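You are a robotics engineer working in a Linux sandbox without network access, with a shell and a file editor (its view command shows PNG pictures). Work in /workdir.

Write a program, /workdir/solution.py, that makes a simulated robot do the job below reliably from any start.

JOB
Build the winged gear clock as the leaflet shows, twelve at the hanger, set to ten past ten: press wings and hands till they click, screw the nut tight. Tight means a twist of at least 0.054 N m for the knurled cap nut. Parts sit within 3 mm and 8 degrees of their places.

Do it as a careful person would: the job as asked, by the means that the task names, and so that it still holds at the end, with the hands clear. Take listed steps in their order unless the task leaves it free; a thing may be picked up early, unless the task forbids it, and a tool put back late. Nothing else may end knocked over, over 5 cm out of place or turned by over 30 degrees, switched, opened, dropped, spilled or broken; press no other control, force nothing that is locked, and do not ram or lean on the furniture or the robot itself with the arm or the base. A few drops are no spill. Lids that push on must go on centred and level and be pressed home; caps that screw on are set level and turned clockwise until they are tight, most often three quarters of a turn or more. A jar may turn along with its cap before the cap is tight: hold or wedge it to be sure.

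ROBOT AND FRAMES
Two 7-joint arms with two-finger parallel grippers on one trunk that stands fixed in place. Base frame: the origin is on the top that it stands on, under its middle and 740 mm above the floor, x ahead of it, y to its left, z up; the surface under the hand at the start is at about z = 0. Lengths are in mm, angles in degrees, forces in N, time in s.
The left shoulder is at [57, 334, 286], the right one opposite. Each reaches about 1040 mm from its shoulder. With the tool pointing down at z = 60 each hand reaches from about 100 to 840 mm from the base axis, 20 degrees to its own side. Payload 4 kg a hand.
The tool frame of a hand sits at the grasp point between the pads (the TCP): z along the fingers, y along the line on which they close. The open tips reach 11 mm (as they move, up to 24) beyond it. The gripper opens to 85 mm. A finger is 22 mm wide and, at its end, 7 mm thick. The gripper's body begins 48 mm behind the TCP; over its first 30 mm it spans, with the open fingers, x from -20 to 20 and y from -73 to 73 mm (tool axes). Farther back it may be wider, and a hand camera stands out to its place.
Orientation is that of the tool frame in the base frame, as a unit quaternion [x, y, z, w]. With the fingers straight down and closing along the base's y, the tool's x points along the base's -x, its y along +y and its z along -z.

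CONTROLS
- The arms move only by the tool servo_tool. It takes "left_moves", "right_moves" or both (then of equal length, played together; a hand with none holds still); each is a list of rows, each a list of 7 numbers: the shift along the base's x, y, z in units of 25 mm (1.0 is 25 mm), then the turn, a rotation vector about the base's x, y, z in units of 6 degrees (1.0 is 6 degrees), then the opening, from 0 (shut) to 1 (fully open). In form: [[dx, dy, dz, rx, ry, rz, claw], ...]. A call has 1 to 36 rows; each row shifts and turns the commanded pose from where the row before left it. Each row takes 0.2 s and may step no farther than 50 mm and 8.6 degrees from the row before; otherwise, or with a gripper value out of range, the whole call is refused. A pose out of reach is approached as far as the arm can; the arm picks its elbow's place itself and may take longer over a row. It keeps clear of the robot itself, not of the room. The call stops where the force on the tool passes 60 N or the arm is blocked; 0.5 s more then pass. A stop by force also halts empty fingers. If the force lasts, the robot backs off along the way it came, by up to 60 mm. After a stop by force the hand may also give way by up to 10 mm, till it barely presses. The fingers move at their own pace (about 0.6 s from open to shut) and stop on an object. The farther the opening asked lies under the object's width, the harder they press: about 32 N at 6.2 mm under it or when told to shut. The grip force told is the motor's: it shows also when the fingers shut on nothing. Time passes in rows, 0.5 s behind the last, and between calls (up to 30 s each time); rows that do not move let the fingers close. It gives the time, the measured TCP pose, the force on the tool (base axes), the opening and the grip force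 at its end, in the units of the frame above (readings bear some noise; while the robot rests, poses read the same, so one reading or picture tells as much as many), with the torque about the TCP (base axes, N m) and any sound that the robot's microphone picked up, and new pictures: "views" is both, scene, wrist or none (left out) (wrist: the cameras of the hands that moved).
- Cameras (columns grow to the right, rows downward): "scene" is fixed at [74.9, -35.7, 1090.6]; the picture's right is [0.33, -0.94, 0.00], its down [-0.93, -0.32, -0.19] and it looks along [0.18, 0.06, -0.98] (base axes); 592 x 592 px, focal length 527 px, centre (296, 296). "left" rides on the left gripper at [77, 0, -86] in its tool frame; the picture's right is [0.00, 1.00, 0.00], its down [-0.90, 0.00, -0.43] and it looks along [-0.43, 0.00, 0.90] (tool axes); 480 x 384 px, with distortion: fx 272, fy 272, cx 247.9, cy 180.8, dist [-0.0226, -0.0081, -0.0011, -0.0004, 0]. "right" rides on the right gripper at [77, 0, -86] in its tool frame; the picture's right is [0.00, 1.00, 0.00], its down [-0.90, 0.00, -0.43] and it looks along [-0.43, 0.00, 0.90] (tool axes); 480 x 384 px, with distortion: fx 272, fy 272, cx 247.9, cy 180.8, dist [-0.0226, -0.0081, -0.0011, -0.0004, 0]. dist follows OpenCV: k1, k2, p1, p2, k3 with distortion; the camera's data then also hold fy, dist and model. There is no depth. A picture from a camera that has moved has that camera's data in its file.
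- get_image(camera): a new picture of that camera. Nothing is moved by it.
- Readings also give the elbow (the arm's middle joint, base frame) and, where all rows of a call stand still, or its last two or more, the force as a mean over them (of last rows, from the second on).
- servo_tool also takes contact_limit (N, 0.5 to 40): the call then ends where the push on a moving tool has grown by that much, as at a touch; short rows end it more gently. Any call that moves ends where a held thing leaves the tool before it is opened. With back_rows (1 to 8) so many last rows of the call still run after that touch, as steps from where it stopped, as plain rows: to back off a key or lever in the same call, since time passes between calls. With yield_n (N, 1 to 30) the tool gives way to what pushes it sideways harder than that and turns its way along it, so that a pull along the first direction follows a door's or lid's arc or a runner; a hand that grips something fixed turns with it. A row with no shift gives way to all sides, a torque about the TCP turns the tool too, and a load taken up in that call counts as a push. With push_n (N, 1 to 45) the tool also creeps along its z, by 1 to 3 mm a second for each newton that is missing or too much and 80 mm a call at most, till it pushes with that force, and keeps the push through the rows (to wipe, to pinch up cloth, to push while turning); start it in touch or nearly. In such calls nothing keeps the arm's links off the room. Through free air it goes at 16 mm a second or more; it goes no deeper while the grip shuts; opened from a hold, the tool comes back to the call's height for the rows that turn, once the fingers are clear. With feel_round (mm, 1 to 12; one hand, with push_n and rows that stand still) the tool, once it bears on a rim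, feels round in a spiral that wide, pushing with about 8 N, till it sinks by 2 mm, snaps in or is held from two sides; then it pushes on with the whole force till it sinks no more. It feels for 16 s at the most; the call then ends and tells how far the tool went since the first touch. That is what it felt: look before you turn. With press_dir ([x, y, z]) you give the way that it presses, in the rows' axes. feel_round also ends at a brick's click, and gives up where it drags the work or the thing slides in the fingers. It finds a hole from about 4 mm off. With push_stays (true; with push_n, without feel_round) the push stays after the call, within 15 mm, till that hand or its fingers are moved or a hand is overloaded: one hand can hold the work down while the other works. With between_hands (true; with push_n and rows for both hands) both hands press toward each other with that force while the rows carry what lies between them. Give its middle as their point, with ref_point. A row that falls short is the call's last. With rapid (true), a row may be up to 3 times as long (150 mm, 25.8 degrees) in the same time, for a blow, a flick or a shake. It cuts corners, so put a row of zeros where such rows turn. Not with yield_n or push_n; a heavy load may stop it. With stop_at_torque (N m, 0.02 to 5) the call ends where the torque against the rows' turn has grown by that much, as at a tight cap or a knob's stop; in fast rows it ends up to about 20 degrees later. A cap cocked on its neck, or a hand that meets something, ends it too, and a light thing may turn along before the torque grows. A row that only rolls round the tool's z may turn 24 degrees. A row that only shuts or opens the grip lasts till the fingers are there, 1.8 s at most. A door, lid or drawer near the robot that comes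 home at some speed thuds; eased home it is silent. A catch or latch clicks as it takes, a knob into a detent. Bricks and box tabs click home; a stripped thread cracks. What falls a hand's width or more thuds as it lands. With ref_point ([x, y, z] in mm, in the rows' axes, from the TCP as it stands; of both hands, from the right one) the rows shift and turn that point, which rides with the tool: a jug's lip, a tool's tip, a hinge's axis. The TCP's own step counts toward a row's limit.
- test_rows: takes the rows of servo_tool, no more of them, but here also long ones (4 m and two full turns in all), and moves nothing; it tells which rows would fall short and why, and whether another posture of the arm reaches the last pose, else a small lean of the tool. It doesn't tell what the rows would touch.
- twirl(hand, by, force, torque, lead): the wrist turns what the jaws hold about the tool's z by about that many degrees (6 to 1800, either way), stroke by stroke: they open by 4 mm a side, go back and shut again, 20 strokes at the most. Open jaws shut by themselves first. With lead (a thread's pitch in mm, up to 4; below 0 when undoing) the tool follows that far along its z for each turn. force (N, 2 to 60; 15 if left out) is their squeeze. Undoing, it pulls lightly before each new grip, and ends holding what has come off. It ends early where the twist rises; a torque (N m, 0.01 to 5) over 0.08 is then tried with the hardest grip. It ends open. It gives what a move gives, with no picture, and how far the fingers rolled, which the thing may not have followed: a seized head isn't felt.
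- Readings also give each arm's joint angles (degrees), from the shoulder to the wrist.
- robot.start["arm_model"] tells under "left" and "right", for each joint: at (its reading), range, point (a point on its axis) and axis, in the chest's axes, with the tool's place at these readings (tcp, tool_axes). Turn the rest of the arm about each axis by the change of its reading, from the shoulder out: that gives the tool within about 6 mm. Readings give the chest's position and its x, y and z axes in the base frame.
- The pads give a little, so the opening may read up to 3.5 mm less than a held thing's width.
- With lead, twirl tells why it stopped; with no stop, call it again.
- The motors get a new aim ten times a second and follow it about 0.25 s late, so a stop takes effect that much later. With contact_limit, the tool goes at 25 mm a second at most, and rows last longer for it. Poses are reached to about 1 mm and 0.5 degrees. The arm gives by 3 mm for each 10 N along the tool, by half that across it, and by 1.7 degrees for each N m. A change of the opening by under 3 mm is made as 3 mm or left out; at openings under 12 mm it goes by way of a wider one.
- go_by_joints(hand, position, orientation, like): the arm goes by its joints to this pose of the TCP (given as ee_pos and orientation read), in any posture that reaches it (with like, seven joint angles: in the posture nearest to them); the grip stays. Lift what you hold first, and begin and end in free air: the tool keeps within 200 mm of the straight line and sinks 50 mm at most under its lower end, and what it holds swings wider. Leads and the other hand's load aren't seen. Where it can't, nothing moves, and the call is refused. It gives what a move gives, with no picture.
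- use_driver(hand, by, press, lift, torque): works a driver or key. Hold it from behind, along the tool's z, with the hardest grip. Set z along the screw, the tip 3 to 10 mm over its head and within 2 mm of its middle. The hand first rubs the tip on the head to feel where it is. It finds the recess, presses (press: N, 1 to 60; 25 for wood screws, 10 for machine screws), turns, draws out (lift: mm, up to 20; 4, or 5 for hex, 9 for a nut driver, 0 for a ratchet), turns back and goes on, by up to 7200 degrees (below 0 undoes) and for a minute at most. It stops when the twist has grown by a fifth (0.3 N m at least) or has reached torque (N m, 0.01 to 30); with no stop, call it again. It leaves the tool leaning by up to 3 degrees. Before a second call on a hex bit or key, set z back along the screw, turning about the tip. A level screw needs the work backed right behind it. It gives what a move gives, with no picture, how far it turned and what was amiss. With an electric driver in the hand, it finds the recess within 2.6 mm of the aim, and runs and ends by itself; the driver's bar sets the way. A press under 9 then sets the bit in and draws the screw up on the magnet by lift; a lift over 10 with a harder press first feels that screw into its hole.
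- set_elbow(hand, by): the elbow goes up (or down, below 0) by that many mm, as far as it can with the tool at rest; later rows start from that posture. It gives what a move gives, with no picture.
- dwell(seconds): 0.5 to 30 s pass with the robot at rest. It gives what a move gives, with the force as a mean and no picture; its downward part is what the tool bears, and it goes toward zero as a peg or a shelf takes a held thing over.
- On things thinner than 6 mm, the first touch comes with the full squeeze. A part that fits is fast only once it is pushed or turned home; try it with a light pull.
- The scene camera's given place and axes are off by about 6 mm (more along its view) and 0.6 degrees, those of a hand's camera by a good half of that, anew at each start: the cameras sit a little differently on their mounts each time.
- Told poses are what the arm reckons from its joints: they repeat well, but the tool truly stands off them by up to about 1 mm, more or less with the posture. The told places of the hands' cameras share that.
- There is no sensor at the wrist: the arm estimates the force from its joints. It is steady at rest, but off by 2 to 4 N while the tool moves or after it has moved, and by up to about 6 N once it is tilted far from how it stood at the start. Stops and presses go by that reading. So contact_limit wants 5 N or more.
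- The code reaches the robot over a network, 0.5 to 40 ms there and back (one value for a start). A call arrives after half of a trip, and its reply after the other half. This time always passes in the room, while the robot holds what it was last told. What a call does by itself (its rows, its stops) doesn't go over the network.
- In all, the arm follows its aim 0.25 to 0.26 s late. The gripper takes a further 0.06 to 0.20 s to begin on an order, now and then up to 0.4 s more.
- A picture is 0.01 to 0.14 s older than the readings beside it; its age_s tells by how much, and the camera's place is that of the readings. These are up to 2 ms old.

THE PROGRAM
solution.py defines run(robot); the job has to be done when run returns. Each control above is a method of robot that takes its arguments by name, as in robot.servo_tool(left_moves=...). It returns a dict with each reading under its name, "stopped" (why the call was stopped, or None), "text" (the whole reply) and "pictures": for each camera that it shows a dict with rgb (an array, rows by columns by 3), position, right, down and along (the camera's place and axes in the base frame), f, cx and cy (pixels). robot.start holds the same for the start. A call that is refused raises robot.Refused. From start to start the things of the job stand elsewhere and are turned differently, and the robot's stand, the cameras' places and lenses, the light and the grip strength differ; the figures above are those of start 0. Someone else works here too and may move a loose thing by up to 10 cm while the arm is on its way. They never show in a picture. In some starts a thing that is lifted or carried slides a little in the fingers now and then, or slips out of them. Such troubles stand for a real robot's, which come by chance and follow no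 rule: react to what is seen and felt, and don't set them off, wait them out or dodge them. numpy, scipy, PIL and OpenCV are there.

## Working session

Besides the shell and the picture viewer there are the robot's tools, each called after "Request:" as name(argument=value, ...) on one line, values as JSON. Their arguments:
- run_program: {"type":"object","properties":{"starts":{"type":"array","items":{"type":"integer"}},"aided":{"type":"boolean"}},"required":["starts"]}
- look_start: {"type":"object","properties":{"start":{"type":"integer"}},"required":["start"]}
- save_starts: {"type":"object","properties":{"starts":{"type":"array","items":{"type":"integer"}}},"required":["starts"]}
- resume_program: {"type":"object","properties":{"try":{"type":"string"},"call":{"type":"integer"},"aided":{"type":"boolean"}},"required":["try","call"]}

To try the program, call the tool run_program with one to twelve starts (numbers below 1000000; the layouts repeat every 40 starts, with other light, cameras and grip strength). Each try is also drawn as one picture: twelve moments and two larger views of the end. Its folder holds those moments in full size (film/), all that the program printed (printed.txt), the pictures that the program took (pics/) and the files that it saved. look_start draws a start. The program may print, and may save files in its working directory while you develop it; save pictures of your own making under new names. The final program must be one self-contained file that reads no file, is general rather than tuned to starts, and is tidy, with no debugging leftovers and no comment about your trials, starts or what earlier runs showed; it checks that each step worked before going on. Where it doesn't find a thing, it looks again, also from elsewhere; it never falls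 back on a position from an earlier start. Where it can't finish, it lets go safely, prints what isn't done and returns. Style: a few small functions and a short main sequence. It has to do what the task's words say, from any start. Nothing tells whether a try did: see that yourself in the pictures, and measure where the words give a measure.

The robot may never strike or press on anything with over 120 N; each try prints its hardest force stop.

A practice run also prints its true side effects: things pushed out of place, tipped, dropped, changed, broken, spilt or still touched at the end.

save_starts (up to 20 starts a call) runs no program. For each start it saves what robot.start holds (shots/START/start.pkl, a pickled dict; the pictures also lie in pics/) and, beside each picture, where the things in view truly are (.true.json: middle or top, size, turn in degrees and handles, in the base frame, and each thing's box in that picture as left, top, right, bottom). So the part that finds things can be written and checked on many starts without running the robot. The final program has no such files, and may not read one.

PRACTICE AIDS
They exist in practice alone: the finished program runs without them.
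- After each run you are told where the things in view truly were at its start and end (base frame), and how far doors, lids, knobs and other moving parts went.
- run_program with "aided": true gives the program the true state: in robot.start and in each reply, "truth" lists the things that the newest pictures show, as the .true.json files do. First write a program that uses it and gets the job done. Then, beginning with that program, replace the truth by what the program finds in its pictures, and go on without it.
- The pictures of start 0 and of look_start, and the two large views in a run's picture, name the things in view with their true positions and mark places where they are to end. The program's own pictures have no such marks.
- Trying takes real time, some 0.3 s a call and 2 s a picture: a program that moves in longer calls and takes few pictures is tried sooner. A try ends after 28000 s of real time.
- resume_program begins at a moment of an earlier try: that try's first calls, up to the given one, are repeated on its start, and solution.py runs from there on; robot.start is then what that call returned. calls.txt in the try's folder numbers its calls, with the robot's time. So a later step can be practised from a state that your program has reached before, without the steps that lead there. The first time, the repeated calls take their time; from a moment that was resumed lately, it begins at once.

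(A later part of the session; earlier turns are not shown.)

View /workdir/runs/014_start4/film.png

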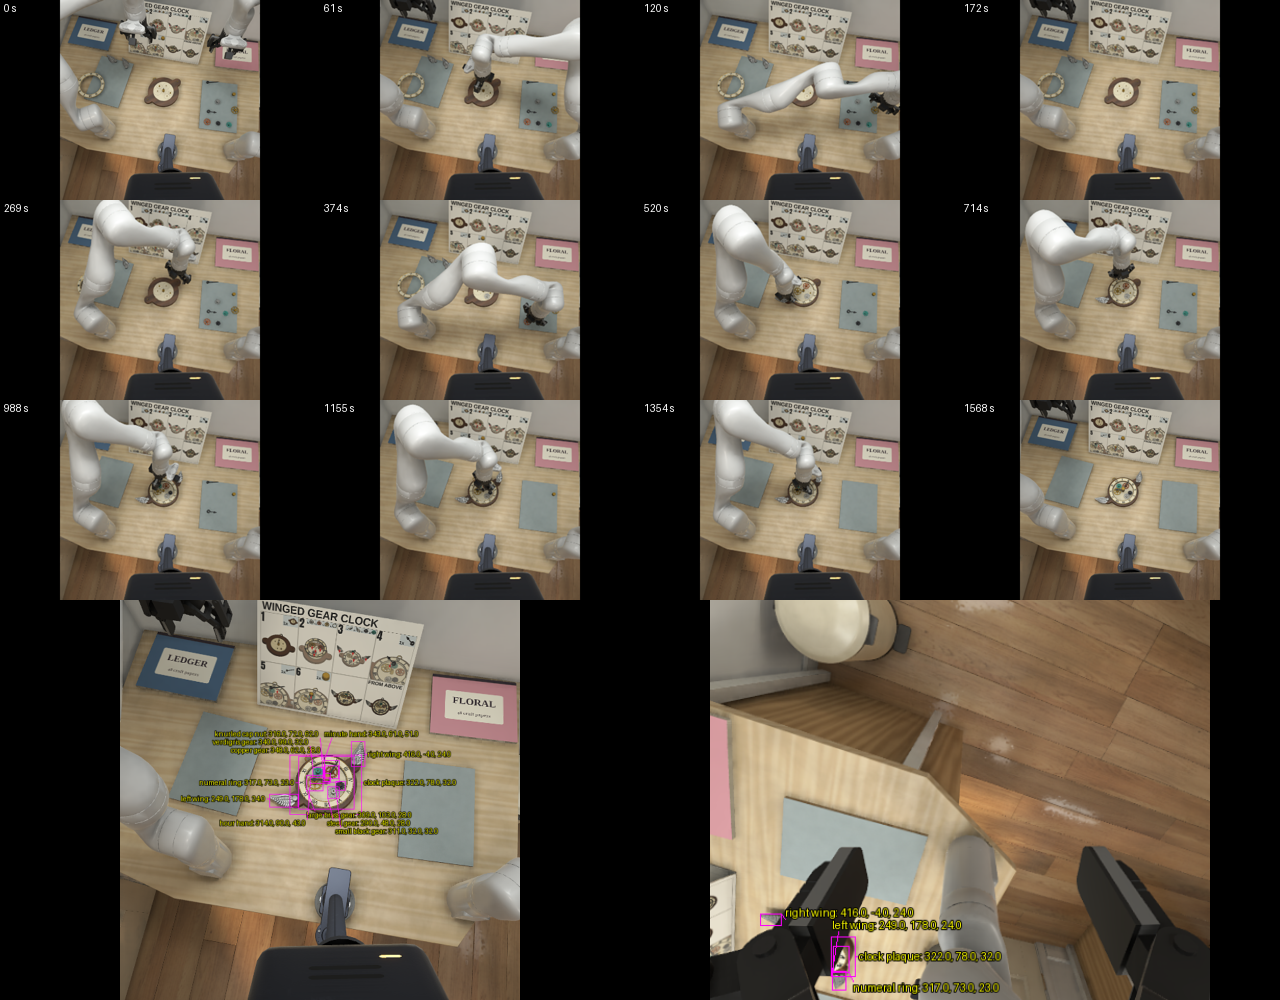

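```bash
cd /workdir; ls; wc -l src/*.py hooks.py; cat src/a_base.py src/d_arm.py
```

```text
R0.pkl
R1.pkl
ba.py
ba4.pkl
ba4L.pkl
baL.py
body.py
cond.sh
dev.py
ed.py
fits.pkl
geo.pkl
geo.py
geo2.pkl
geo2.py
hooks.py
kin0.py
lib0.py
mech.py
mech2.py
mk.sh
o0.txt
o1.txt
o4.txt
pics
runs
sh1.py
shots
solution.py
src
src_old1
src_old2
start0
t1.py
t10.py
t10b.py
t11.py
t12.py
t13.py
t14.py
t15.py
t16.py
t17.py
t18.py
t19.py
t2.py
t20.py
t21.py
t22.py
t3.py
t4.py
t5.py
t6.py
t7.py
t8.py
t9.py
tab.py
tools.py
v
wingfit.pkl
wings.pkl
   82 src/a_base.py
  225 src/b_shapes.py
  270 src/c_vision.py
  137 src/d_arm.py
   85 src/e_plan.py
  293 src/f_bench.py
  223 src/g_main.py
   89 hooks.py
 1404 total
"""Builds the winged gear clock with two arms and their hand cameras."""
import copy
import functools
import itertools

import cv2
import numpy as np
from scipy.spatial import ConvexHull, cKDTree
from scipy.spatial.transform import Rotation

# ---------------------------------------------------------------- frames (4 x 4 matrices; mm and degrees)

UP = np.array([0.0, 0.0, 1.0])


def frame(at=(0, 0, 0), turn=(0, 0, 0)):
    """Frames from origins and rotation vectors; either may be a stack."""
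    at, turn = np.broadcast_arrays(np.asarray(at, float), np.asarray(turn, float))
    out = np.zeros(at.shape[:-1] + (4, 4))
    out[..., :3, :3] = Rotation.from_rotvec(np.radians(turn).reshape(-1, 3)).as_matrix().reshape(at.shape + (3,))
    out[..., :3, 3], out[..., 3, 3] = at, 1
    return out


def spin(angle, axis=2):
    return frame(turn=np.multiply.outer(angle, np.eye(3)[axis]))


def moved(pose, by):
    """The pose shifted along the base's axes."""
    return frame(by) @ pose


def apply(pose, points):
    return np.asarray(points, float) @ np.swapaxes(pose[..., :3, :3], -1, -2) + pose[..., None, :3, 3]


def origin(pose):
    return pose[..., :3, 3]


def turn_of(pose):
    return Rotation.from_matrix(pose[..., :3, :3]).as_rotvec(degrees=True)


def yaw_of(pose):
    return np.degrees(np.arctan2(pose[..., 1, 0] - pose[..., 0, 1], pose[..., 0, 0] + pose[..., 1, 1]))


def tilt_of(pose):
    return np.degrees(np.arccos(np.clip(pose[..., 2, 2], -1, 1)))


def lean_of(pose):
    """The shortest turn that takes the base's z to the pose's z."""
    return turn_of(pose @ spin(-yaw_of(pose)))


def wrap(angle, period=360):
    return (angle + period / 2) % period - period / 2


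def unit(v):
    return v / (length(v)[..., None] + 1e-9)


def length(v):
    return np.linalg.norm(v, axis=-1)


def polar(radius, angle):
    angle = np.radians(angle)
    return np.stack([radius * np.cos(angle), radius * np.sin(angle)], -1)


def combinations(*choices):
    """Every way to pick one value of each choice, as one array for each choice."""
    return np.reshape(np.meshgrid(*choices), (len(choices), -1))


inv = np.linalg.inv
DOWN = spin(180, 1)


# ---------------------------------------------------------------- arms

UPPER_ARM, FOREARM, HAND, JAWS = 420.8, 314.4, 309.5, 85.0
CLEAR = 80
FINGER_TIPS = combinations((-11, 11), (-50, 50), 24).T
CAMERA = frame((77, 0, -86), (0, -25.5, 0)) @ spin(90)


class Setback(Exception):
    """A step did not work; it may be tried again."""


class Arm:
    """One arm, kept in the posture with the elbow up, so that it stays off the walls."""

    def __init__(self, robot, side):
        self.robot, self.side = robot, side
        self.sign = 1 if side == "left" else -1
        self.shoulder = np.add(robot.start["chest position"], robot.start["arm_model"][side]["point"][0]) + 128.3 * UP
        self.mount = np.eye(4)
        self.opening, self.sounds, self.load = JAWS, "", FINGER_TIPS
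        self.read(robot.start)
        self.aim = self.pose
        self.park = self.outward(0, 330, 480) if side == "left" else self.outward(-70, 300, 400)

    def read(self, reply):
        self.pose = frame(reply[self.side + "_ee_pos"],
                          Rotation.from_quat(reply[self.side + "_orientation"]).as_rotvec(degrees=True))
        self.width, self.joints = reply[self.side + "_gripper_width"], reply[self.side + "_joint angles"]
        self.sounds += str(reply.get("heard") or "")
        return reply

    @property
    def holding(self):
        return self.load is not FINGER_TIPS

    def view(self):
        return View(self.robot.get_image(camera=self.side)["pictures"][self.side], self)

    def posture(self, pose):
        """The joint angles, near enough, that bring the tool to the pose, and the wrist's distance."""
        wrist = origin(pose) - HAND * pose[..., :3, 2] - self.shoulder
        span, bearing = length(wrist), np.degrees(np.arctan2(wrist[..., 1], wrist[..., 0]))

        def corner(a, b, c):
            return np.degrees(np.arccos(np.clip((a * a + b * b - c * c) / (2 * a * b), -1, 1)))

        lift = np.degrees(np.arccos(wrist[..., 2] / span)) - corner(UPPER_ARM, span, FOREARM)
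        elbow = 180 - corner(UPPER_ARM, FOREARM, span)
        local = spin(-bearing) @ pose
        bend = np.degrees(np.arctan2(local[..., 0, 2], local[..., 2, 2])) % 360 - lift - elbow
        roll = 180 - yaw_of(local @ DOWN) % 360
        return np.stack([-self.sign * bearing, lift, 0 * lift, elbow, 0 * lift, bend, self.sign * roll], -1), span

    def strain(self, pose):
        """How awkward the pose is for the arm; infinite where it is out of reach."""
        joints, span = self.posture(pose)
        bearing = np.radians(-self.sign * joints[..., 0])
        aside = np.degrees(np.abs(pose[..., 1, 2] * np.cos(bearing) - pose[..., 0, 2] * np.sin(bearing)))
        bend, roll = np.abs(joints[..., 5]), np.abs(joints[..., 6]) + aside * 30 / (np.abs(joints[..., 5]) + 20)
        fine = (span > 254) & (span < 722) & (bend < 110) & (roll < 155) & (np.abs(joints[..., 0]) < 115)
        return np.where(fine, (roll / 155) ** 4 + (aside / 30) ** 2 + np.exp((254 - span) / 15)
                        + np.exp((span - 722) / 25), np.inf)

    def rows(self, poses):
        """Rows that lead from the present aim through the poses."""
        rows, last = [], self.aim
        for pose in poses:
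            shift, turn = origin(pose) - origin(last), turn_of(pose @ inv(last))
            count = int(max(length(shift) / 45, length(turn) / 8.4)) + 1
            rows += [np.r_[shift / count / 25, turn / count / 6, self.opening / JAWS].tolist()] * count
            last = pose
        return rows

    def move(self, *poses, opening=None, **options):
        self.opening = self.opening if opening is None else float(np.clip(opening, 0, JAWS))
        rows = self.rows(poses or [self.aim])
        self.aim = poses[-1] if poses else self.aim
        for first in range(0, len(rows), 36):
            reply = self.read(self.robot.servo_tool(**{self.side + "_moves": rows[first:first + 36]}, **options))
            if reply["stopped"] or "push_n" in options:
                self.aim = self.pose
                break
        return not reply["stopped"]

    def rise(self, by):
        return self.move(moved(self.aim, by * UP))

    def swing(self, goal):
        """Goes by the joints to the goal, in the elbow-up posture."""
        self.read(self.robot.go_by_joints(hand=self.side, position=origin(goal).tolist(),
                                          orientation=Rotation.from_matrix(goal[:3, :3]).as_quat().tolist(),
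                                          like=self.posture(goal)[0].tolist()))
        self.aim = self.pose
        if length(origin(self.pose) - origin(goal)) > 10:
            raise Setback("the arm stopped on its way")

    def route(self, start, goal):
        """Poses on the straight way to the goal, bent round the shoulder, that unwind the wrist evenly."""
        ends = start, goal
        rolls = [self.sign * self.posture(pose)[0][6] for pose in ends]
        leans = [lean_of(pose @ DOWN) for pose in ends]
        count = int(max(length(origin(goal) - origin(start)) / 130, abs(rolls[1] - rolls[0]) / 65)) + 1
        poses = []
        for share in np.arange(1, count) / count:
            def between(a, b):
                return a + share * (b - a)

            pose = frame(between(*map(origin, ends)), between(*leans))
            wrist = origin(pose) + HAND * pose[:3, 2] - self.shoulder
            out = np.sqrt(max(0, 258 ** 2 - wrist[2] ** 2)) - length(wrist[:2])
            pose = moved(pose, unit(wrist * [1, 1, 0]) * max(0, out))
            poses.append(pose @ spin(np.degrees(np.arctan2(wrist[1], wrist[0])) + 180 - between(*rolls)) @ DOWN)
        return poses + [goal]

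    def aloft(self, pose):
        """The pose, raised till the fingers and what they hold pass over everything."""
        return moved(pose, np.maximum(0, CLEAR - apply(pose, self.load)[..., 2].min(-1))[..., None] * UP)

    def travel(self, goal, opening=None):
        """Up, across, and down to the goal; with a halt at each corner, so that it is not cut."""
        start, over = self.aloft(self.aim), self.aloft(goal)
        across = [start] * 2 + [self.aloft(pose) for pose in self.route(start, over)]
        if not (self.move(*across, opening=opening) and (np.allclose(over, goal) or self.move(goal))):
            raise Setback("the arm stopped on its way")

    def twirl(self, by, torque):
        """Screws on what lies between the fingers; tells whether the twist rose to the torque."""
        reply = self.read(self.robot.twirl(hand=self.side, by=by, force=15, torque=torque, lead=0.8))
        self.aim, self.opening = self.pose, self.width
        return "rose" in str(reply["stopped"])

    def outward(self, bearing, reach, height):
        """The pose with the fingers down and the wrist unwound, at a bearing from the shoulder."""
        return frame(np.r_[self.shoulder[:2] + polar(reach, bearing), height]) @ spin(bearing + 180) @ DOWN
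```

```bash
cd /workdir; cat src/g_main.py
```

```text
# ---------------------------------------------------------------- handling the parts

TRIES = 10
NUT_TORQUE, NUT_TRAVEL = 0.09, 5
NUDGES = [(0, 0), (0, 0), (1, 0), (-1, 0), (0, 1), (0, -1), (2, 0), (-2, 0)]


def check_grip(arm, part):
    if abs(arm.width - part.handle.width + 0.5) > 3:
        raise Setback("it is not in the fingers")


def take(bench, part):
    """Shuts the fingers on the part; returns the grasp, and whether that suits its seat."""
    views = bench.confirm(part, bench.plan(part)[0])
    arm, grasp, to_seat = bench.plan(part)
    if arm is None:
        raise Setback("there is no way to take it")
    across = (part.pose @ grasp)[:3, 1]
    back = unit(UP - across[2] * across)
    bench.use(arm).travel(moved(part.pose @ grasp, 50 * back), part.handle.width + PLAY)
    view = arm.view()
    if match(part.edges, part.pose[None], [view], 1, part.colour)[0] < 0.1:
        raise Setback("it has been moved")
    part.pose, _ = search(part, views + [view], part.pose[None], FREE * 0.6, 0, part.colour)
    arm.move(moved(part.pose @ grasp, 40 * back), part.pose @ grasp, contact_limit=8)
    if length(origin(arm.pose) - origin(part.pose @ grasp)) > 3:
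        raise Setback("the fingers met something")
    arm.move(opening=0)
    check_grip(arm, part)
    arm.load = np.vstack([FINGER_TIPS, apply(inv(grasp), part.corners)])
    return grasp, to_seat


def release(arm, part):
    arm.move(opening=part.handle.width + PLAY)
    arm.load = FINGER_TIPS
    arm.move(moved(arm.aim, -8 * arm.aim[:3, 2]), moved(arm.aim, 40 * UP - 8 * arm.aim[:3, 2]))


def set_down(bench, part, grasp, came_from):
    """Stands the held part on a free spot, from where it can be taken in a better way."""
    arm = bench.arm
    cost, _, end = bench.best_move(part, arm, grasp[None], 0, False, held=True)
    end = end if cost < np.inf else came_from
    part.pose = end @ inv(grasp)
    arm.travel(moved(end, 30 * UP))
    arm.move(moved(end, -12 * UP), contact_limit=6)
    arm.rise(1)
    release(arm, part)


def watch(bench, part, planned):
    """Takes a picture with the part in the hand; returns the true grasp, and whether the plaque is where it was."""
    arm = bench.arm
    check_grip(arm, part)
    view = arm.view()
    grasp, _ = fit_held(part, planned, view)
    part.pose = arm.pose @ inv(grasp)
    return grasp, bench.see_plaque([view])


def line_up(bench, part, planned):
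    """Brings the held part just over its seat, steering by the hand's camera; returns the tool's pose with the part seated."""
    arm, grasp, seen = bench.arm, planned, False
    for _ in range(6):
        cost, _, end = bench.best_move(part, arm, moved(grasp, 3 * UP)[None], 0, True, held=True)
        if cost == np.inf:
            raise Setback("its seat is out of reach with this grasp")
        end = moved(end, -3 * UP)
        above = moved(end, (part.sink + 5) * UP)
        if seen and length(origin(above) - origin(arm.pose)) < 2.5:
            return end
        if seen and length((origin(above) - origin(arm.pose))[:2]) < 15:
            arm.move(moved(above, (arm.aim[2, 3] - above[2, 3]).clip(0) * UP), above, contact_limit=8)
        else:
            arm.travel(arm.aloft(end))
        grasp, seen = watch(bench, part, planned)
    raise Setback("it could not be lined up")


def put_on(bench, part, grasp):
    """Lowers the held part onto its pin; where it lands beside that, tries again a little aside."""
    arm = bench.arm
    for nudge in NUDGES:
        end = line_up(bench, part, grasp)
        end = moved(end, end[:3, :2] @ nudge * (1, 1, 0))
        arm.move(moved(end, (part.sink + 4) * UP))
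        arm.move(moved(end, -3 * UP), contact_limit=6)
        _, seen = watch(bench, part, grasp)
        if seen and arm.pose[2, 3] - end[2, 3] < min(6, 0.6 * part.sink):
            if length(origin(inv(bench.plaque.pose @ part.seat) @ part.pose)[:2]) < 2.5:
                part.seated = True
                return release(arm, part)
        arm.move(moved(arm.aim, (end[2, 3] + part.sink + 5 - arm.aim[2, 3]).clip(0) * UP))
    raise Setback("it did not go onto its pin")


def carry(bench, part):
    """Brings the part to its seat, or a step nearer to that."""
    grasp, to_seat = take(bench, part)
    arm, came_from = bench.arm, bench.arm.pose
    try:
        arm.rise(20)
        check_grip(arm, part)
        if to_seat:
            return put_on(bench, part, grasp)
    except Setback as setback:
        print(f"{part.name}: {setback}")
    if arm.width > 5:
        return set_down(bench, part, grasp, came_from)
    place, part.pose = origin(arm.pose), None
    bench.let_go(part)
    bench.hunt(part, place)


def hover(bench, part, tools, costs, opening):
    """Brings a hand over the seated part; returns the one of the tool poses (in the seat's frame) that it chose."""
    arm, pose = bench.best_pose(moved(bench.plaque.pose @ part.seat @ tools, 2 * UP), costs, Room(opening + 6, 16), but=[part])
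    local = inv(bench.plaque.pose) @ moved(pose, -2 * UP)
    arm.travel(moved(pose, (100 - pose[2, 3]) * UP), opening)
    if not bench.see_plaque([arm.view()]) or length((origin(bench.plaque.pose @ local) - origin(pose))[:2]) > 10:
        raise Setback("the plaque has been moved")
    arm.move(moved(bench.plaque.pose @ local, (96 - pose[2, 3]) * UP))
    return bench.plaque.pose @ local


def press(bench, part):
    """Presses the hub home with the finger tips, either side of the arbor for a hand, till it clicks."""
    opening = 9 * (part.kind == "hand")
    yaw, lean = combinations(range(0, 360, 15), (0, 10, -10, 20, -20))
    tips = frame(np.c_[10 * np.sign(lean), 0 * lean, 0 * lean - finger_drop(opening)])
    pose = hover(bench, part, frame(part.hub.height * UP) @ spin(yaw) @ spin(lean, 1) @ DOWN @ tips, np.abs(lean) / 5, opening)
    arm = bench.arm
    arm.move(moved(pose, -2 * UP), contact_limit=6)
    if arm.pose[2, 3] > pose[2, 3] + 8:
        raise Setback("the fingers met something")
    for force in 20, 32, 45:
        arm.move(*[arm.aim] * 6, push_n=force, press_dir=[0, 0, -1])
        if bench.clicked():
            break
    part.fast = bench.clicked()
    arm.rise(40)


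def screw(bench, part):
    """Turns the nut down its thread till it is tight."""
    yaw = np.arange(0, 360, 15)
    pose = hover(bench, part, frame((4 + finger_drop(part.hub.width)) * UP) @ spin(yaw) @ DOWN, 0, part.hub.width + PLAY)
    arm = bench.arm
    if not arm.move(pose, contact_limit=8):
        raise Setback("the fingers met something")
    arm.move(opening=0)
    check_grip(arm, part)
    arm.move(*[arm.aim] * 4, push_n=8)
    part.fast = any(arm.twirl(1080, NUT_TORQUE) for _ in range(4)) and arm.twirl(180, NUT_TORQUE)
    arm.rise(40)


def turn_true(bench, part, misfit):
    """Turns a seated part by its hub to where it should point."""
    seat, arm = bench.plaque.pose @ part.seat, bench.arm
    cost, grasp, _ = bench.best_move(part, arm, *list_grasps(part, part.hub), True)
    if cost == np.inf:
        raise Setback("there is no way to take it")
    arm.travel(moved(seat @ misfit @ grasp, 40 * UP), part.hub.width + PLAY)
    if arm.move(seat @ misfit @ grasp, contact_limit=8):
        arm.move(opening=0)
        start = arm.aim
        arm.move(*(seat @ spin(-yaw_of(misfit) * share) @ inv(seat) @ start for share in np.arange(1, 9) / 8))
    release(arm, part)


def inspect(bench, part):
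    """Looks at how the part sits and sets that right where it can; tells whether it sat as it should."""
    views = bench.look(origin(bench.plaque.pose @ part.seat), 190 if part.colour else 250)
    if not bench.see_plaque(views):
        return False
    misfit = bench.misfit(part, views)
    if misfit is None or length(origin(misfit)[:2]) > 2.2 or tilt_of(misfit) > 7 or misfit[2, 3] > 5:
        part.seated = False
        part.pose = part.pose if misfit is None else bench.plaque.pose @ part.seat @ misfit
        raise Setback("it is not on its seat")
    part.pose = bench.plaque.pose @ part.seat @ misfit
    if part.symmetry == 1 and abs(yaw_of(misfit)) > 4:
        turn_true(bench, part, misfit)
    elif not part.fast or misfit[2, 3] > 2.5 - NUT_TRAVEL * (part.kind == "nut"):
        (screw if part.kind == "nut" else press)(bench, part)
    else:
        return True
    return False


def install(bench, part):
    """Gets the part onto its seat and makes it fast; tells whether that worked."""
    for _ in range(TRIES):
        try:
            if part.pose is None:
                bench.hunt(part, bench.plaque.place)
            if not part.seated:
                bench.hush()
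                carry(bench, part)
            if part.seated and any(inspect(bench, part) for _ in range(3)):
                return True
        except (Setback, bench.robot.Refused) as setback:
            print(f"{part.name}: {setback}")
            bench.let_go(part)
    return False


def run(robot):
    bench = Bench(robot)
    left = list(bench.parts)
    try:
        bench.prepare()
        while left and install(bench, left[0]):
            left.pop(0)
    except (Setback, robot.Refused) as setback:
        print(setback)
    bench.stand_back()
    print("Not done: " + ", ".join(part.name for part in left) if left else "The clock is built.")
```

```bash
cd /workdir; cat src/f_bench.py
```

```text
# ---------------------------------------------------------------- the bench

class Bench:
    """The arms, what they have seen of the things before them, and where they can go."""

    def __init__(self, robot):
        self.robot, self.arms = robot, [Arm(robot, "left"), Arm(robot, "right")]
        self.parts = make_parts()
        self.ring = next(part for part in self.parts if part.kind == "ring")
        self.plaque, self.leaflet, self.boards = make_plaque(self.parts), make_leaflet(), [make_board(), make_board()]

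    def things(self, *but):
        return [thing for thing in (self.plaque, self.leaflet, *self.boards, *self.parts)
                if thing.pose is not None and thing not in but]

    def loose(self):
        return [part for part in self.parts if not part.seated]

    def missing(self):
        return [part for part in self.parts if part.pose is None]

    def relief(self, *but):
        disc = grid(70, 70, 2)[length(grid(70, 70, 2)) < 70]
        robot = [raised(disc + at, 500) for at in [(0, 0)] + [arm.shoulder[:2] for arm in self.arms]]
        return Relief([apply(thing.pose, thing.top) for thing in self.things(*but)] + robot)

    def other(self, arm):
        return self.arms[arm is self.arms[0]]

    def use(self, arm):
        """Makes way for the arm."""
        other, self.arm = self.other(arm), arm
        if length(origin(other.aim) - origin(other.park)) > 10:
            other.travel(other.park)
        return arm

    def hush(self):
        for arm in self.arms:
            arm.sounds = ""

    def clicked(self):
        return any("snap" in arm.sounds for arm in self.arms)

    def let_go(self, part):
        """Lowers what the hand still holds till it touches, opens the hand and lifts it clear."""
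        arm = self.arm
        arm.aim = arm.pose
        if arm.holding and arm.width > 5:
            arm.move(moved(arm.aim, -apply(arm.aim, arm.load)[:, 2].min() * UP), contact_limit=6)
        arm.move(opening=max(arm.width, part.handle.width + PLAY))
        arm.load = FINGER_TIPS
        arm.move(arm.aloft(arm.aim))

    def stand_back(self):
        for arm in self.arm, self.other(self.arm):
            if length(origin(arm.aim) - origin(arm.park)) > 10:
                arm.travel(arm.park)

    def awkwardness(self, arm, poses):
        """A cost for tool poses that strain the arm, slant, or come near the other hand or the wall."""
        wrist = origin(poses) - HAND * poses[..., :3, 2]
        wall = max(self.arms[0].shoulder[1] + 95, *(board.pose[1, 3] + 260 for board in self.boards))
        cost = arm.strain(poses) + (tilt_of(poses @ DOWN) / 30) ** 2
        cost += (np.maximum(wrist[..., 1] + 50, poses[..., 1, 3] + 100) - wall).clip(0) / 8
        return np.where(length((wrist - origin(self.other(arm).park))[..., :2]) > 170, cost, np.inf)

    def hindrance(self, arm, poses, room, relief):
        """A cost for tool poses near things; infinite where the way up from them is out of reach."""
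        way_up = moved(poses, np.multiply.outer(np.outer((0.5, 1), (CLEAR + 35 - poses[:, 2, 3]).clip(0)), UP))
        return np.where(np.isfinite(arm.strain(way_up)).all(0), room.crowding(poses, relief), np.inf)

    def best_pose(self, poses, costs, room, arms=None, but=()):
        """The arm, and the one of the tool poses, that cost least."""
        relief, choices = self.relief(*but), []
        for arm in arms or self.arms:
            rough = costs + self.awkwardness(arm, poses) + 0.5 * (arm is not self.arm) + RANDOM.uniform(0, 0.1, len(poses))
            choices.append((*cheapest(rough, lambda some: self.hindrance(arm, poses[some], room, relief)), arm))
        cost, index, arm = min(choices, key=lambda choice: choice[0])
        if cost == np.inf:
            raise Setback("the place is out of reach")
        return self.use(arm), poses[index]

    # ------------------------------------------------------------ looking

    def look(self, target, distance, count=2, arm=None, along=None):
        """Views of the target by one arm, each from another side; the first looks along that direction, if it can."""
        yaw, pitch, roll, farther = combinations(range(0, 360, 15), (0, 12, -12, 24, -24), (0, 15, -15, 28, -28), (1, 1.2, 1.5))
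        poses = spin(yaw) @ spin(pitch, 1) @ spin(roll, 0) @ DOWN
        sights = (poses @ CAMERA)[:, :3, 2]
        poses = moved(poses, target - (distance * farther)[:, None] * sights - origin(poses @ CAMERA))
        costs = (np.abs(pitch) + np.abs(roll)) / 20 + 6 * (farther - 1) + 20 * (poses[:, 2, 3] < 70)
        wish, views = 0 if along is None else 6 * (1 - sights @ along), []
        for _ in range(count):
            arm, pose = self.best_pose(poses, costs + wish, Room(JAWS + 20, JAWS - 20), arm and [arm])
            arm.travel(pose, None if arm.holding else JAWS)
            views.append(arm.view())
            costs, wish = costs + 10 * ramp(sights @ views[-1].pose[:3, 2], 0.87, 0.95), 0
        return views

    def prepare(self):
        """Brings the arms into their posture, adjusts the cameras and finds all things."""
        for arm in self.arms:
            arm.move(moved(arm.aim, (min(0, 380 - arm.aim[0, 3]), 0, 400 - arm.aim[2, 3])))
        for arm in reversed(self.arms):
            arm.swing(arm.park)
        views = self.survey()
        for arm in reversed(self.arms):
            views += self.adjust(arm)
        self.sift(views, [np.zeros(3)])

    def sweep(self, shift):
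        """Views of the whole table from high up."""
        views = []
        for arm, (outer, inner) in zip(self.arms, ((330, 40), (-560, -260))):
            for x, y, pitch in (310, outer, 0), (440, outer, 12), (440, inner, 12), (310, inner, 0):
                self.use(arm).travel(frame((x, y + shift, 260)) @ spin(180) @ spin(pitch, 1) @ DOWN)
                views.append(arm.view())
        return views

    def survey(self):
        """Finds the plaque, the boards and the leaflet, and returns the views."""
        views = []
        for shift in 0, -80:
            views += self.sweep(shift)
            self.plaque.pose, score = find_plaque(self.plaque, views, (100, -420), (500, 320))
            scores, seeds = [score], strewn((200, -700, 0, 60), (450, 600, 0, 120), 60000)
            for thing in self.boards:
                thing.pose, score = search(thing, views, seeds, FLAT * 4, 2)
                scores, seeds = scores + [score], seeds[length(origin(seeds) - origin(thing.pose)) > 250]
            seeds = strewn((500, -450, 0, -110), (720, 350, 0, -70), 40000)
            self.leaflet.pose, score = search(self.leaflet, views, seeds, FLAT * 4, 2)
            if min(scores + [score]) > 0.25:
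                return views
        raise Setback("the plaque, the boards and the leaflet are not all in sight")

    def adjust(self, arm):
        """Learns how the arm's camera sits, and returns the views that this took."""
        for _ in range(3):
            arm.mount = np.eye(4)
            views = self.look(origin(self.plaque.pose) + 20 * UP, 215, 4, arm)
            self.plaque.pose, _ = find_plaque(self.plaque, views[-2:], *self.around_plaque())
            calibrate(arm, self.plaque, views)
            if min(match(self.plaque.edges, self.plaque.pose[None], [view])[0] for view in views) > 0.35:
                return views
        raise Setback("the camera could not be adjusted")

    def around_plaque(self):
        return origin(self.plaque.pose)[:2] - 130, origin(self.plaque.pose)[:2] + 130

    def see_plaque(self, views):
        """Follows the plaque and what is on it in the views, or else from higher up; tells whether the views showed it."""
        plaque, last = self.plaque, self.plaque.pose
        plaque.edges = np.vstack([plaque_edges()] + [placed(part.edges[::3], inv(last) @ part.pose) if part.seated else part.socket
                                                     for part in self.parts])
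        pose, score = track_plaque(plaque, [view.without(set(self.loose()) - set(self.missing())) for view in views])
        stayed = found = score > 0.14 and length(origin(pose - last)) < 7 and abs(yaw_of(inv(last) @ pose)) < 5
        for distance in 260, 350:
            if not found:
                pose, score = find_plaque(plaque, self.look(origin(last), distance, 2, self.arm), *self.around_plaque())
                found = score > 0.22
        if not found:
            raise Setback("the plaque is not in sight")
        plaque.pose = pose
        for part in self.parts:
            if part.seated:
                part.pose = pose @ inv(last) @ part.pose
        return stayed

    def recognise(self, views, spot):
        """Works out which small parts lie at the spot, and how."""
        support, sightings = self.relief(self.leaflet, *self.loose()), []
        for part in self.loose():
            if part.colour:
                here = part.pose is not None and length((part.place - spot)[:2]) < part.size + 5
                pose, score = fit_lying(part, views, part.place if here else spot, support)
                part.pose = None if here else part.pose
                if (part.pose is None or score > part.score - 0.05) and is_whole(part, pose, views):
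                    sightings.append((score + 0.05 * (part.pose is None), score, part, pose))
        for _, score, part, pose in sorted(sightings, key=lambda sighting: -sighting[0]):
            taken = cKDTree(np.vstack([apply(other.pose, other.points) for other in self.things(part)]) * (1, 1, 0.5))
            shared = (taken.query(apply(pose, part.points) * (1, 1, 0.5))[0] < 4).mean()
            if score > 0.18 + 0.15 * shared:
                part.pose, part.score = pose, score

    def see_ring(self, views, low, high):
        views = [view.without(self.things(self.ring)) for view in views]
        pose, score = fit_ring(self.ring, views, strewn((*low, 0, 0), (*high, 20, 360), 16000))
        self.ring.pose = pose if score > 0.24 else None

    def sift(self, views, tried):
        """Takes a close look at what the views show besides the known things, until no part is missing."""
        low, high = (100, min(board.pose[1, 3] for board in self.boards) - 220), (600, 700)
        if self.ring.pose is None:
            self.see_ring(views, low, high)
        for _ in range(4 + 2 * len(self.missing())):
            spots = np.vstack([view.without(self.things()).spots() for view in views])
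            spots = spots[((spots[:, :2] > low) & (spots[:, :2] < high)).all(1)]
            spots[:, 3] -= 0.1 * ramp(spots[:, 0], 480, 540) + 0.2 * (cKDTree(tried).query(spots[:, :3])[0] < 20)
            if not any(part.colour for part in self.missing()) or spots[:, 3].max(initial=0) < 0.26:
                return
            tried.append(spots[spots[:, 3].argmax(), :3])
            try:
                self.recognise(self.look(tried[-1], 175), tried[-1])
            except Setback:
                continue

    def hunt(self, part, near):
        """Looks for a missing part near a place first, and then all over the table."""
        tried = [np.zeros(3)]
        ys = [board.pose[1, 3] for board in self.boards]
        places = [near, *(board.place for board in self.boards), self.plaque.place]
        for place in places + list(combinations((230, 430), np.linspace(min(ys) - 80, max(ys) + 80, 5), 0).T):
            if part.pose is None:
                self.sift(self.look(place * (1, 1, 0), 270), tried)
        if part.pose is None:
            raise Setback("it is not in sight")

    def confirm(self, part, arm):
        """Looks closely at where the part was last seen, and returns the views."""
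        place = part.place
        views = self.look(place, 175 if part.colour else 250, 2, arm)
        for way in (1, -1) if tilt_of(part.pose) > 45 else ():
            views += self.look(place, 160, 1, self.arm, unit(way * part.pose[:3, 2] - UP))
        if part is self.ring:
            self.see_ring(views, place[:2] - 30, place[:2] + 30)
        else:
            self.recognise(views, place)
        if part.pose is None:
            self.hunt(part, place)
            raise Setback("it lay elsewhere")
        return views

    def misfit(self, part, views):
        """The part's pose in the frame of its seat, or None if it does not show there."""
        seat = self.plaque.pose @ part.seat
        if part is self.ring:
            pose, score = fit_ring(part, views, seat @ strewn((-3, -3, 0, 0), (3, 3, 2, 360), 2000))
        else:
            seeds = seat @ strewn((-2, -2, -5 * (part.kind == "nut"), 0), (2, 2, 3, 360), 8000)
            pose, score = search(part, views, seeds, FREE * 0.7, 1, part.colour)
        return inv(seat) @ pose if score > 0.15 and is_whole(part, pose, views) else None

    # ------------------------------------------------------------ planning

    def free_spots(self, part):
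        """A few level, empty spots between the boards; best those that both arms reach."""
        relief, box = self.relief(part), np.ones((2 * int(max(part.size + 8, 32)),) * 2)
        ys = sorted(board.pose[1, 3] for board in self.boards)
        spots = combinations(np.arange(180, 460, 10), np.arange(ys[0], ys[1], 10), 0).T
        high, low = (extreme(relief.heights, box)[relief.cells(spots)] for extreme in (cv2.dilate, cv2.erode))
        spots[:, 2] = high
        costs = high - low + high / 20 + length(spots - (330, 0, 0)) / 200 + RANDOM.uniform(0, 0.2, len(spots))
        for arm in self.arms:
            costs += 4 * ramp(np.abs(length(spots[:, :2] - arm.shoulder[:2]) - 480), 140, 260)
        chosen = []
        for _ in range(3):
            chosen.append(spots[costs.argmin()])
            costs += 100 * (length(spots - chosen[-1]) < 60)
        return np.array(chosen)

    def best_move(self, part, arm, grasps, costs, to_seat, held=False):
        """The cheapest way to take the part and put it on its seat or on a free spot: cost, grasp and last pose."""
        room, relief = Room(part.handle.width + PLAY, part.handle.width + 2), self.relief(part)

        def rough(poses):
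            clear = relief.gap(apply(poses, room.tips)).min(-1) > 1
            return np.where(clear & (poses[..., 2, 2] < -0.45), self.awkwardness(arm, poses), np.inf)

        def rest(some):
            picking = 0 if held else self.hindrance(arm, part.pose @ grasps[some % len(grasps)], room, relief)
            return picking + self.hindrance(arm, ends[some], room, relief)

        if not held:
            costs = costs + rough(part.pose @ grasps) + RANDOM.uniform(0, 0.2, len(grasps))
            best = np.argsort(costs)[:5000]
            grasps, costs = grasps[best], costs[best]
        ends, tolls = seat_poses(self.plaque, part, grasps) if to_seat else stand_poses(self.free_spots(part), part, grasps)
        totals, ends = (costs + tolls + rough(ends)).ravel(), ends.reshape(-1, 4, 4)
        cost, index = cheapest(totals, rest)
        return cost, grasps[index % len(grasps)], ends[index]

    def plan(self, part):
        """The arm (None if neither can) and the grasp for the part, and whether they bring it to its seat in one go."""
        part.handle, best = part.rim if tilt_of(part.pose) > 100 else part.hub, (np.inf, None, None, False)
        for to_seat, toll in (True, 0), (False, 7):
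            for arm in self.arm, self.other(self.arm):
                if best[0] > toll + 2:
                    cost, grasp, _ = self.best_move(part, arm, *list_grasps(part, part.handle), to_seat)
                    best = min(best, (cost + toll + 0.7 * (arm is not self.arm), arm, grasp, to_seat), key=lambda move: move[0])
        return best[1:]
```

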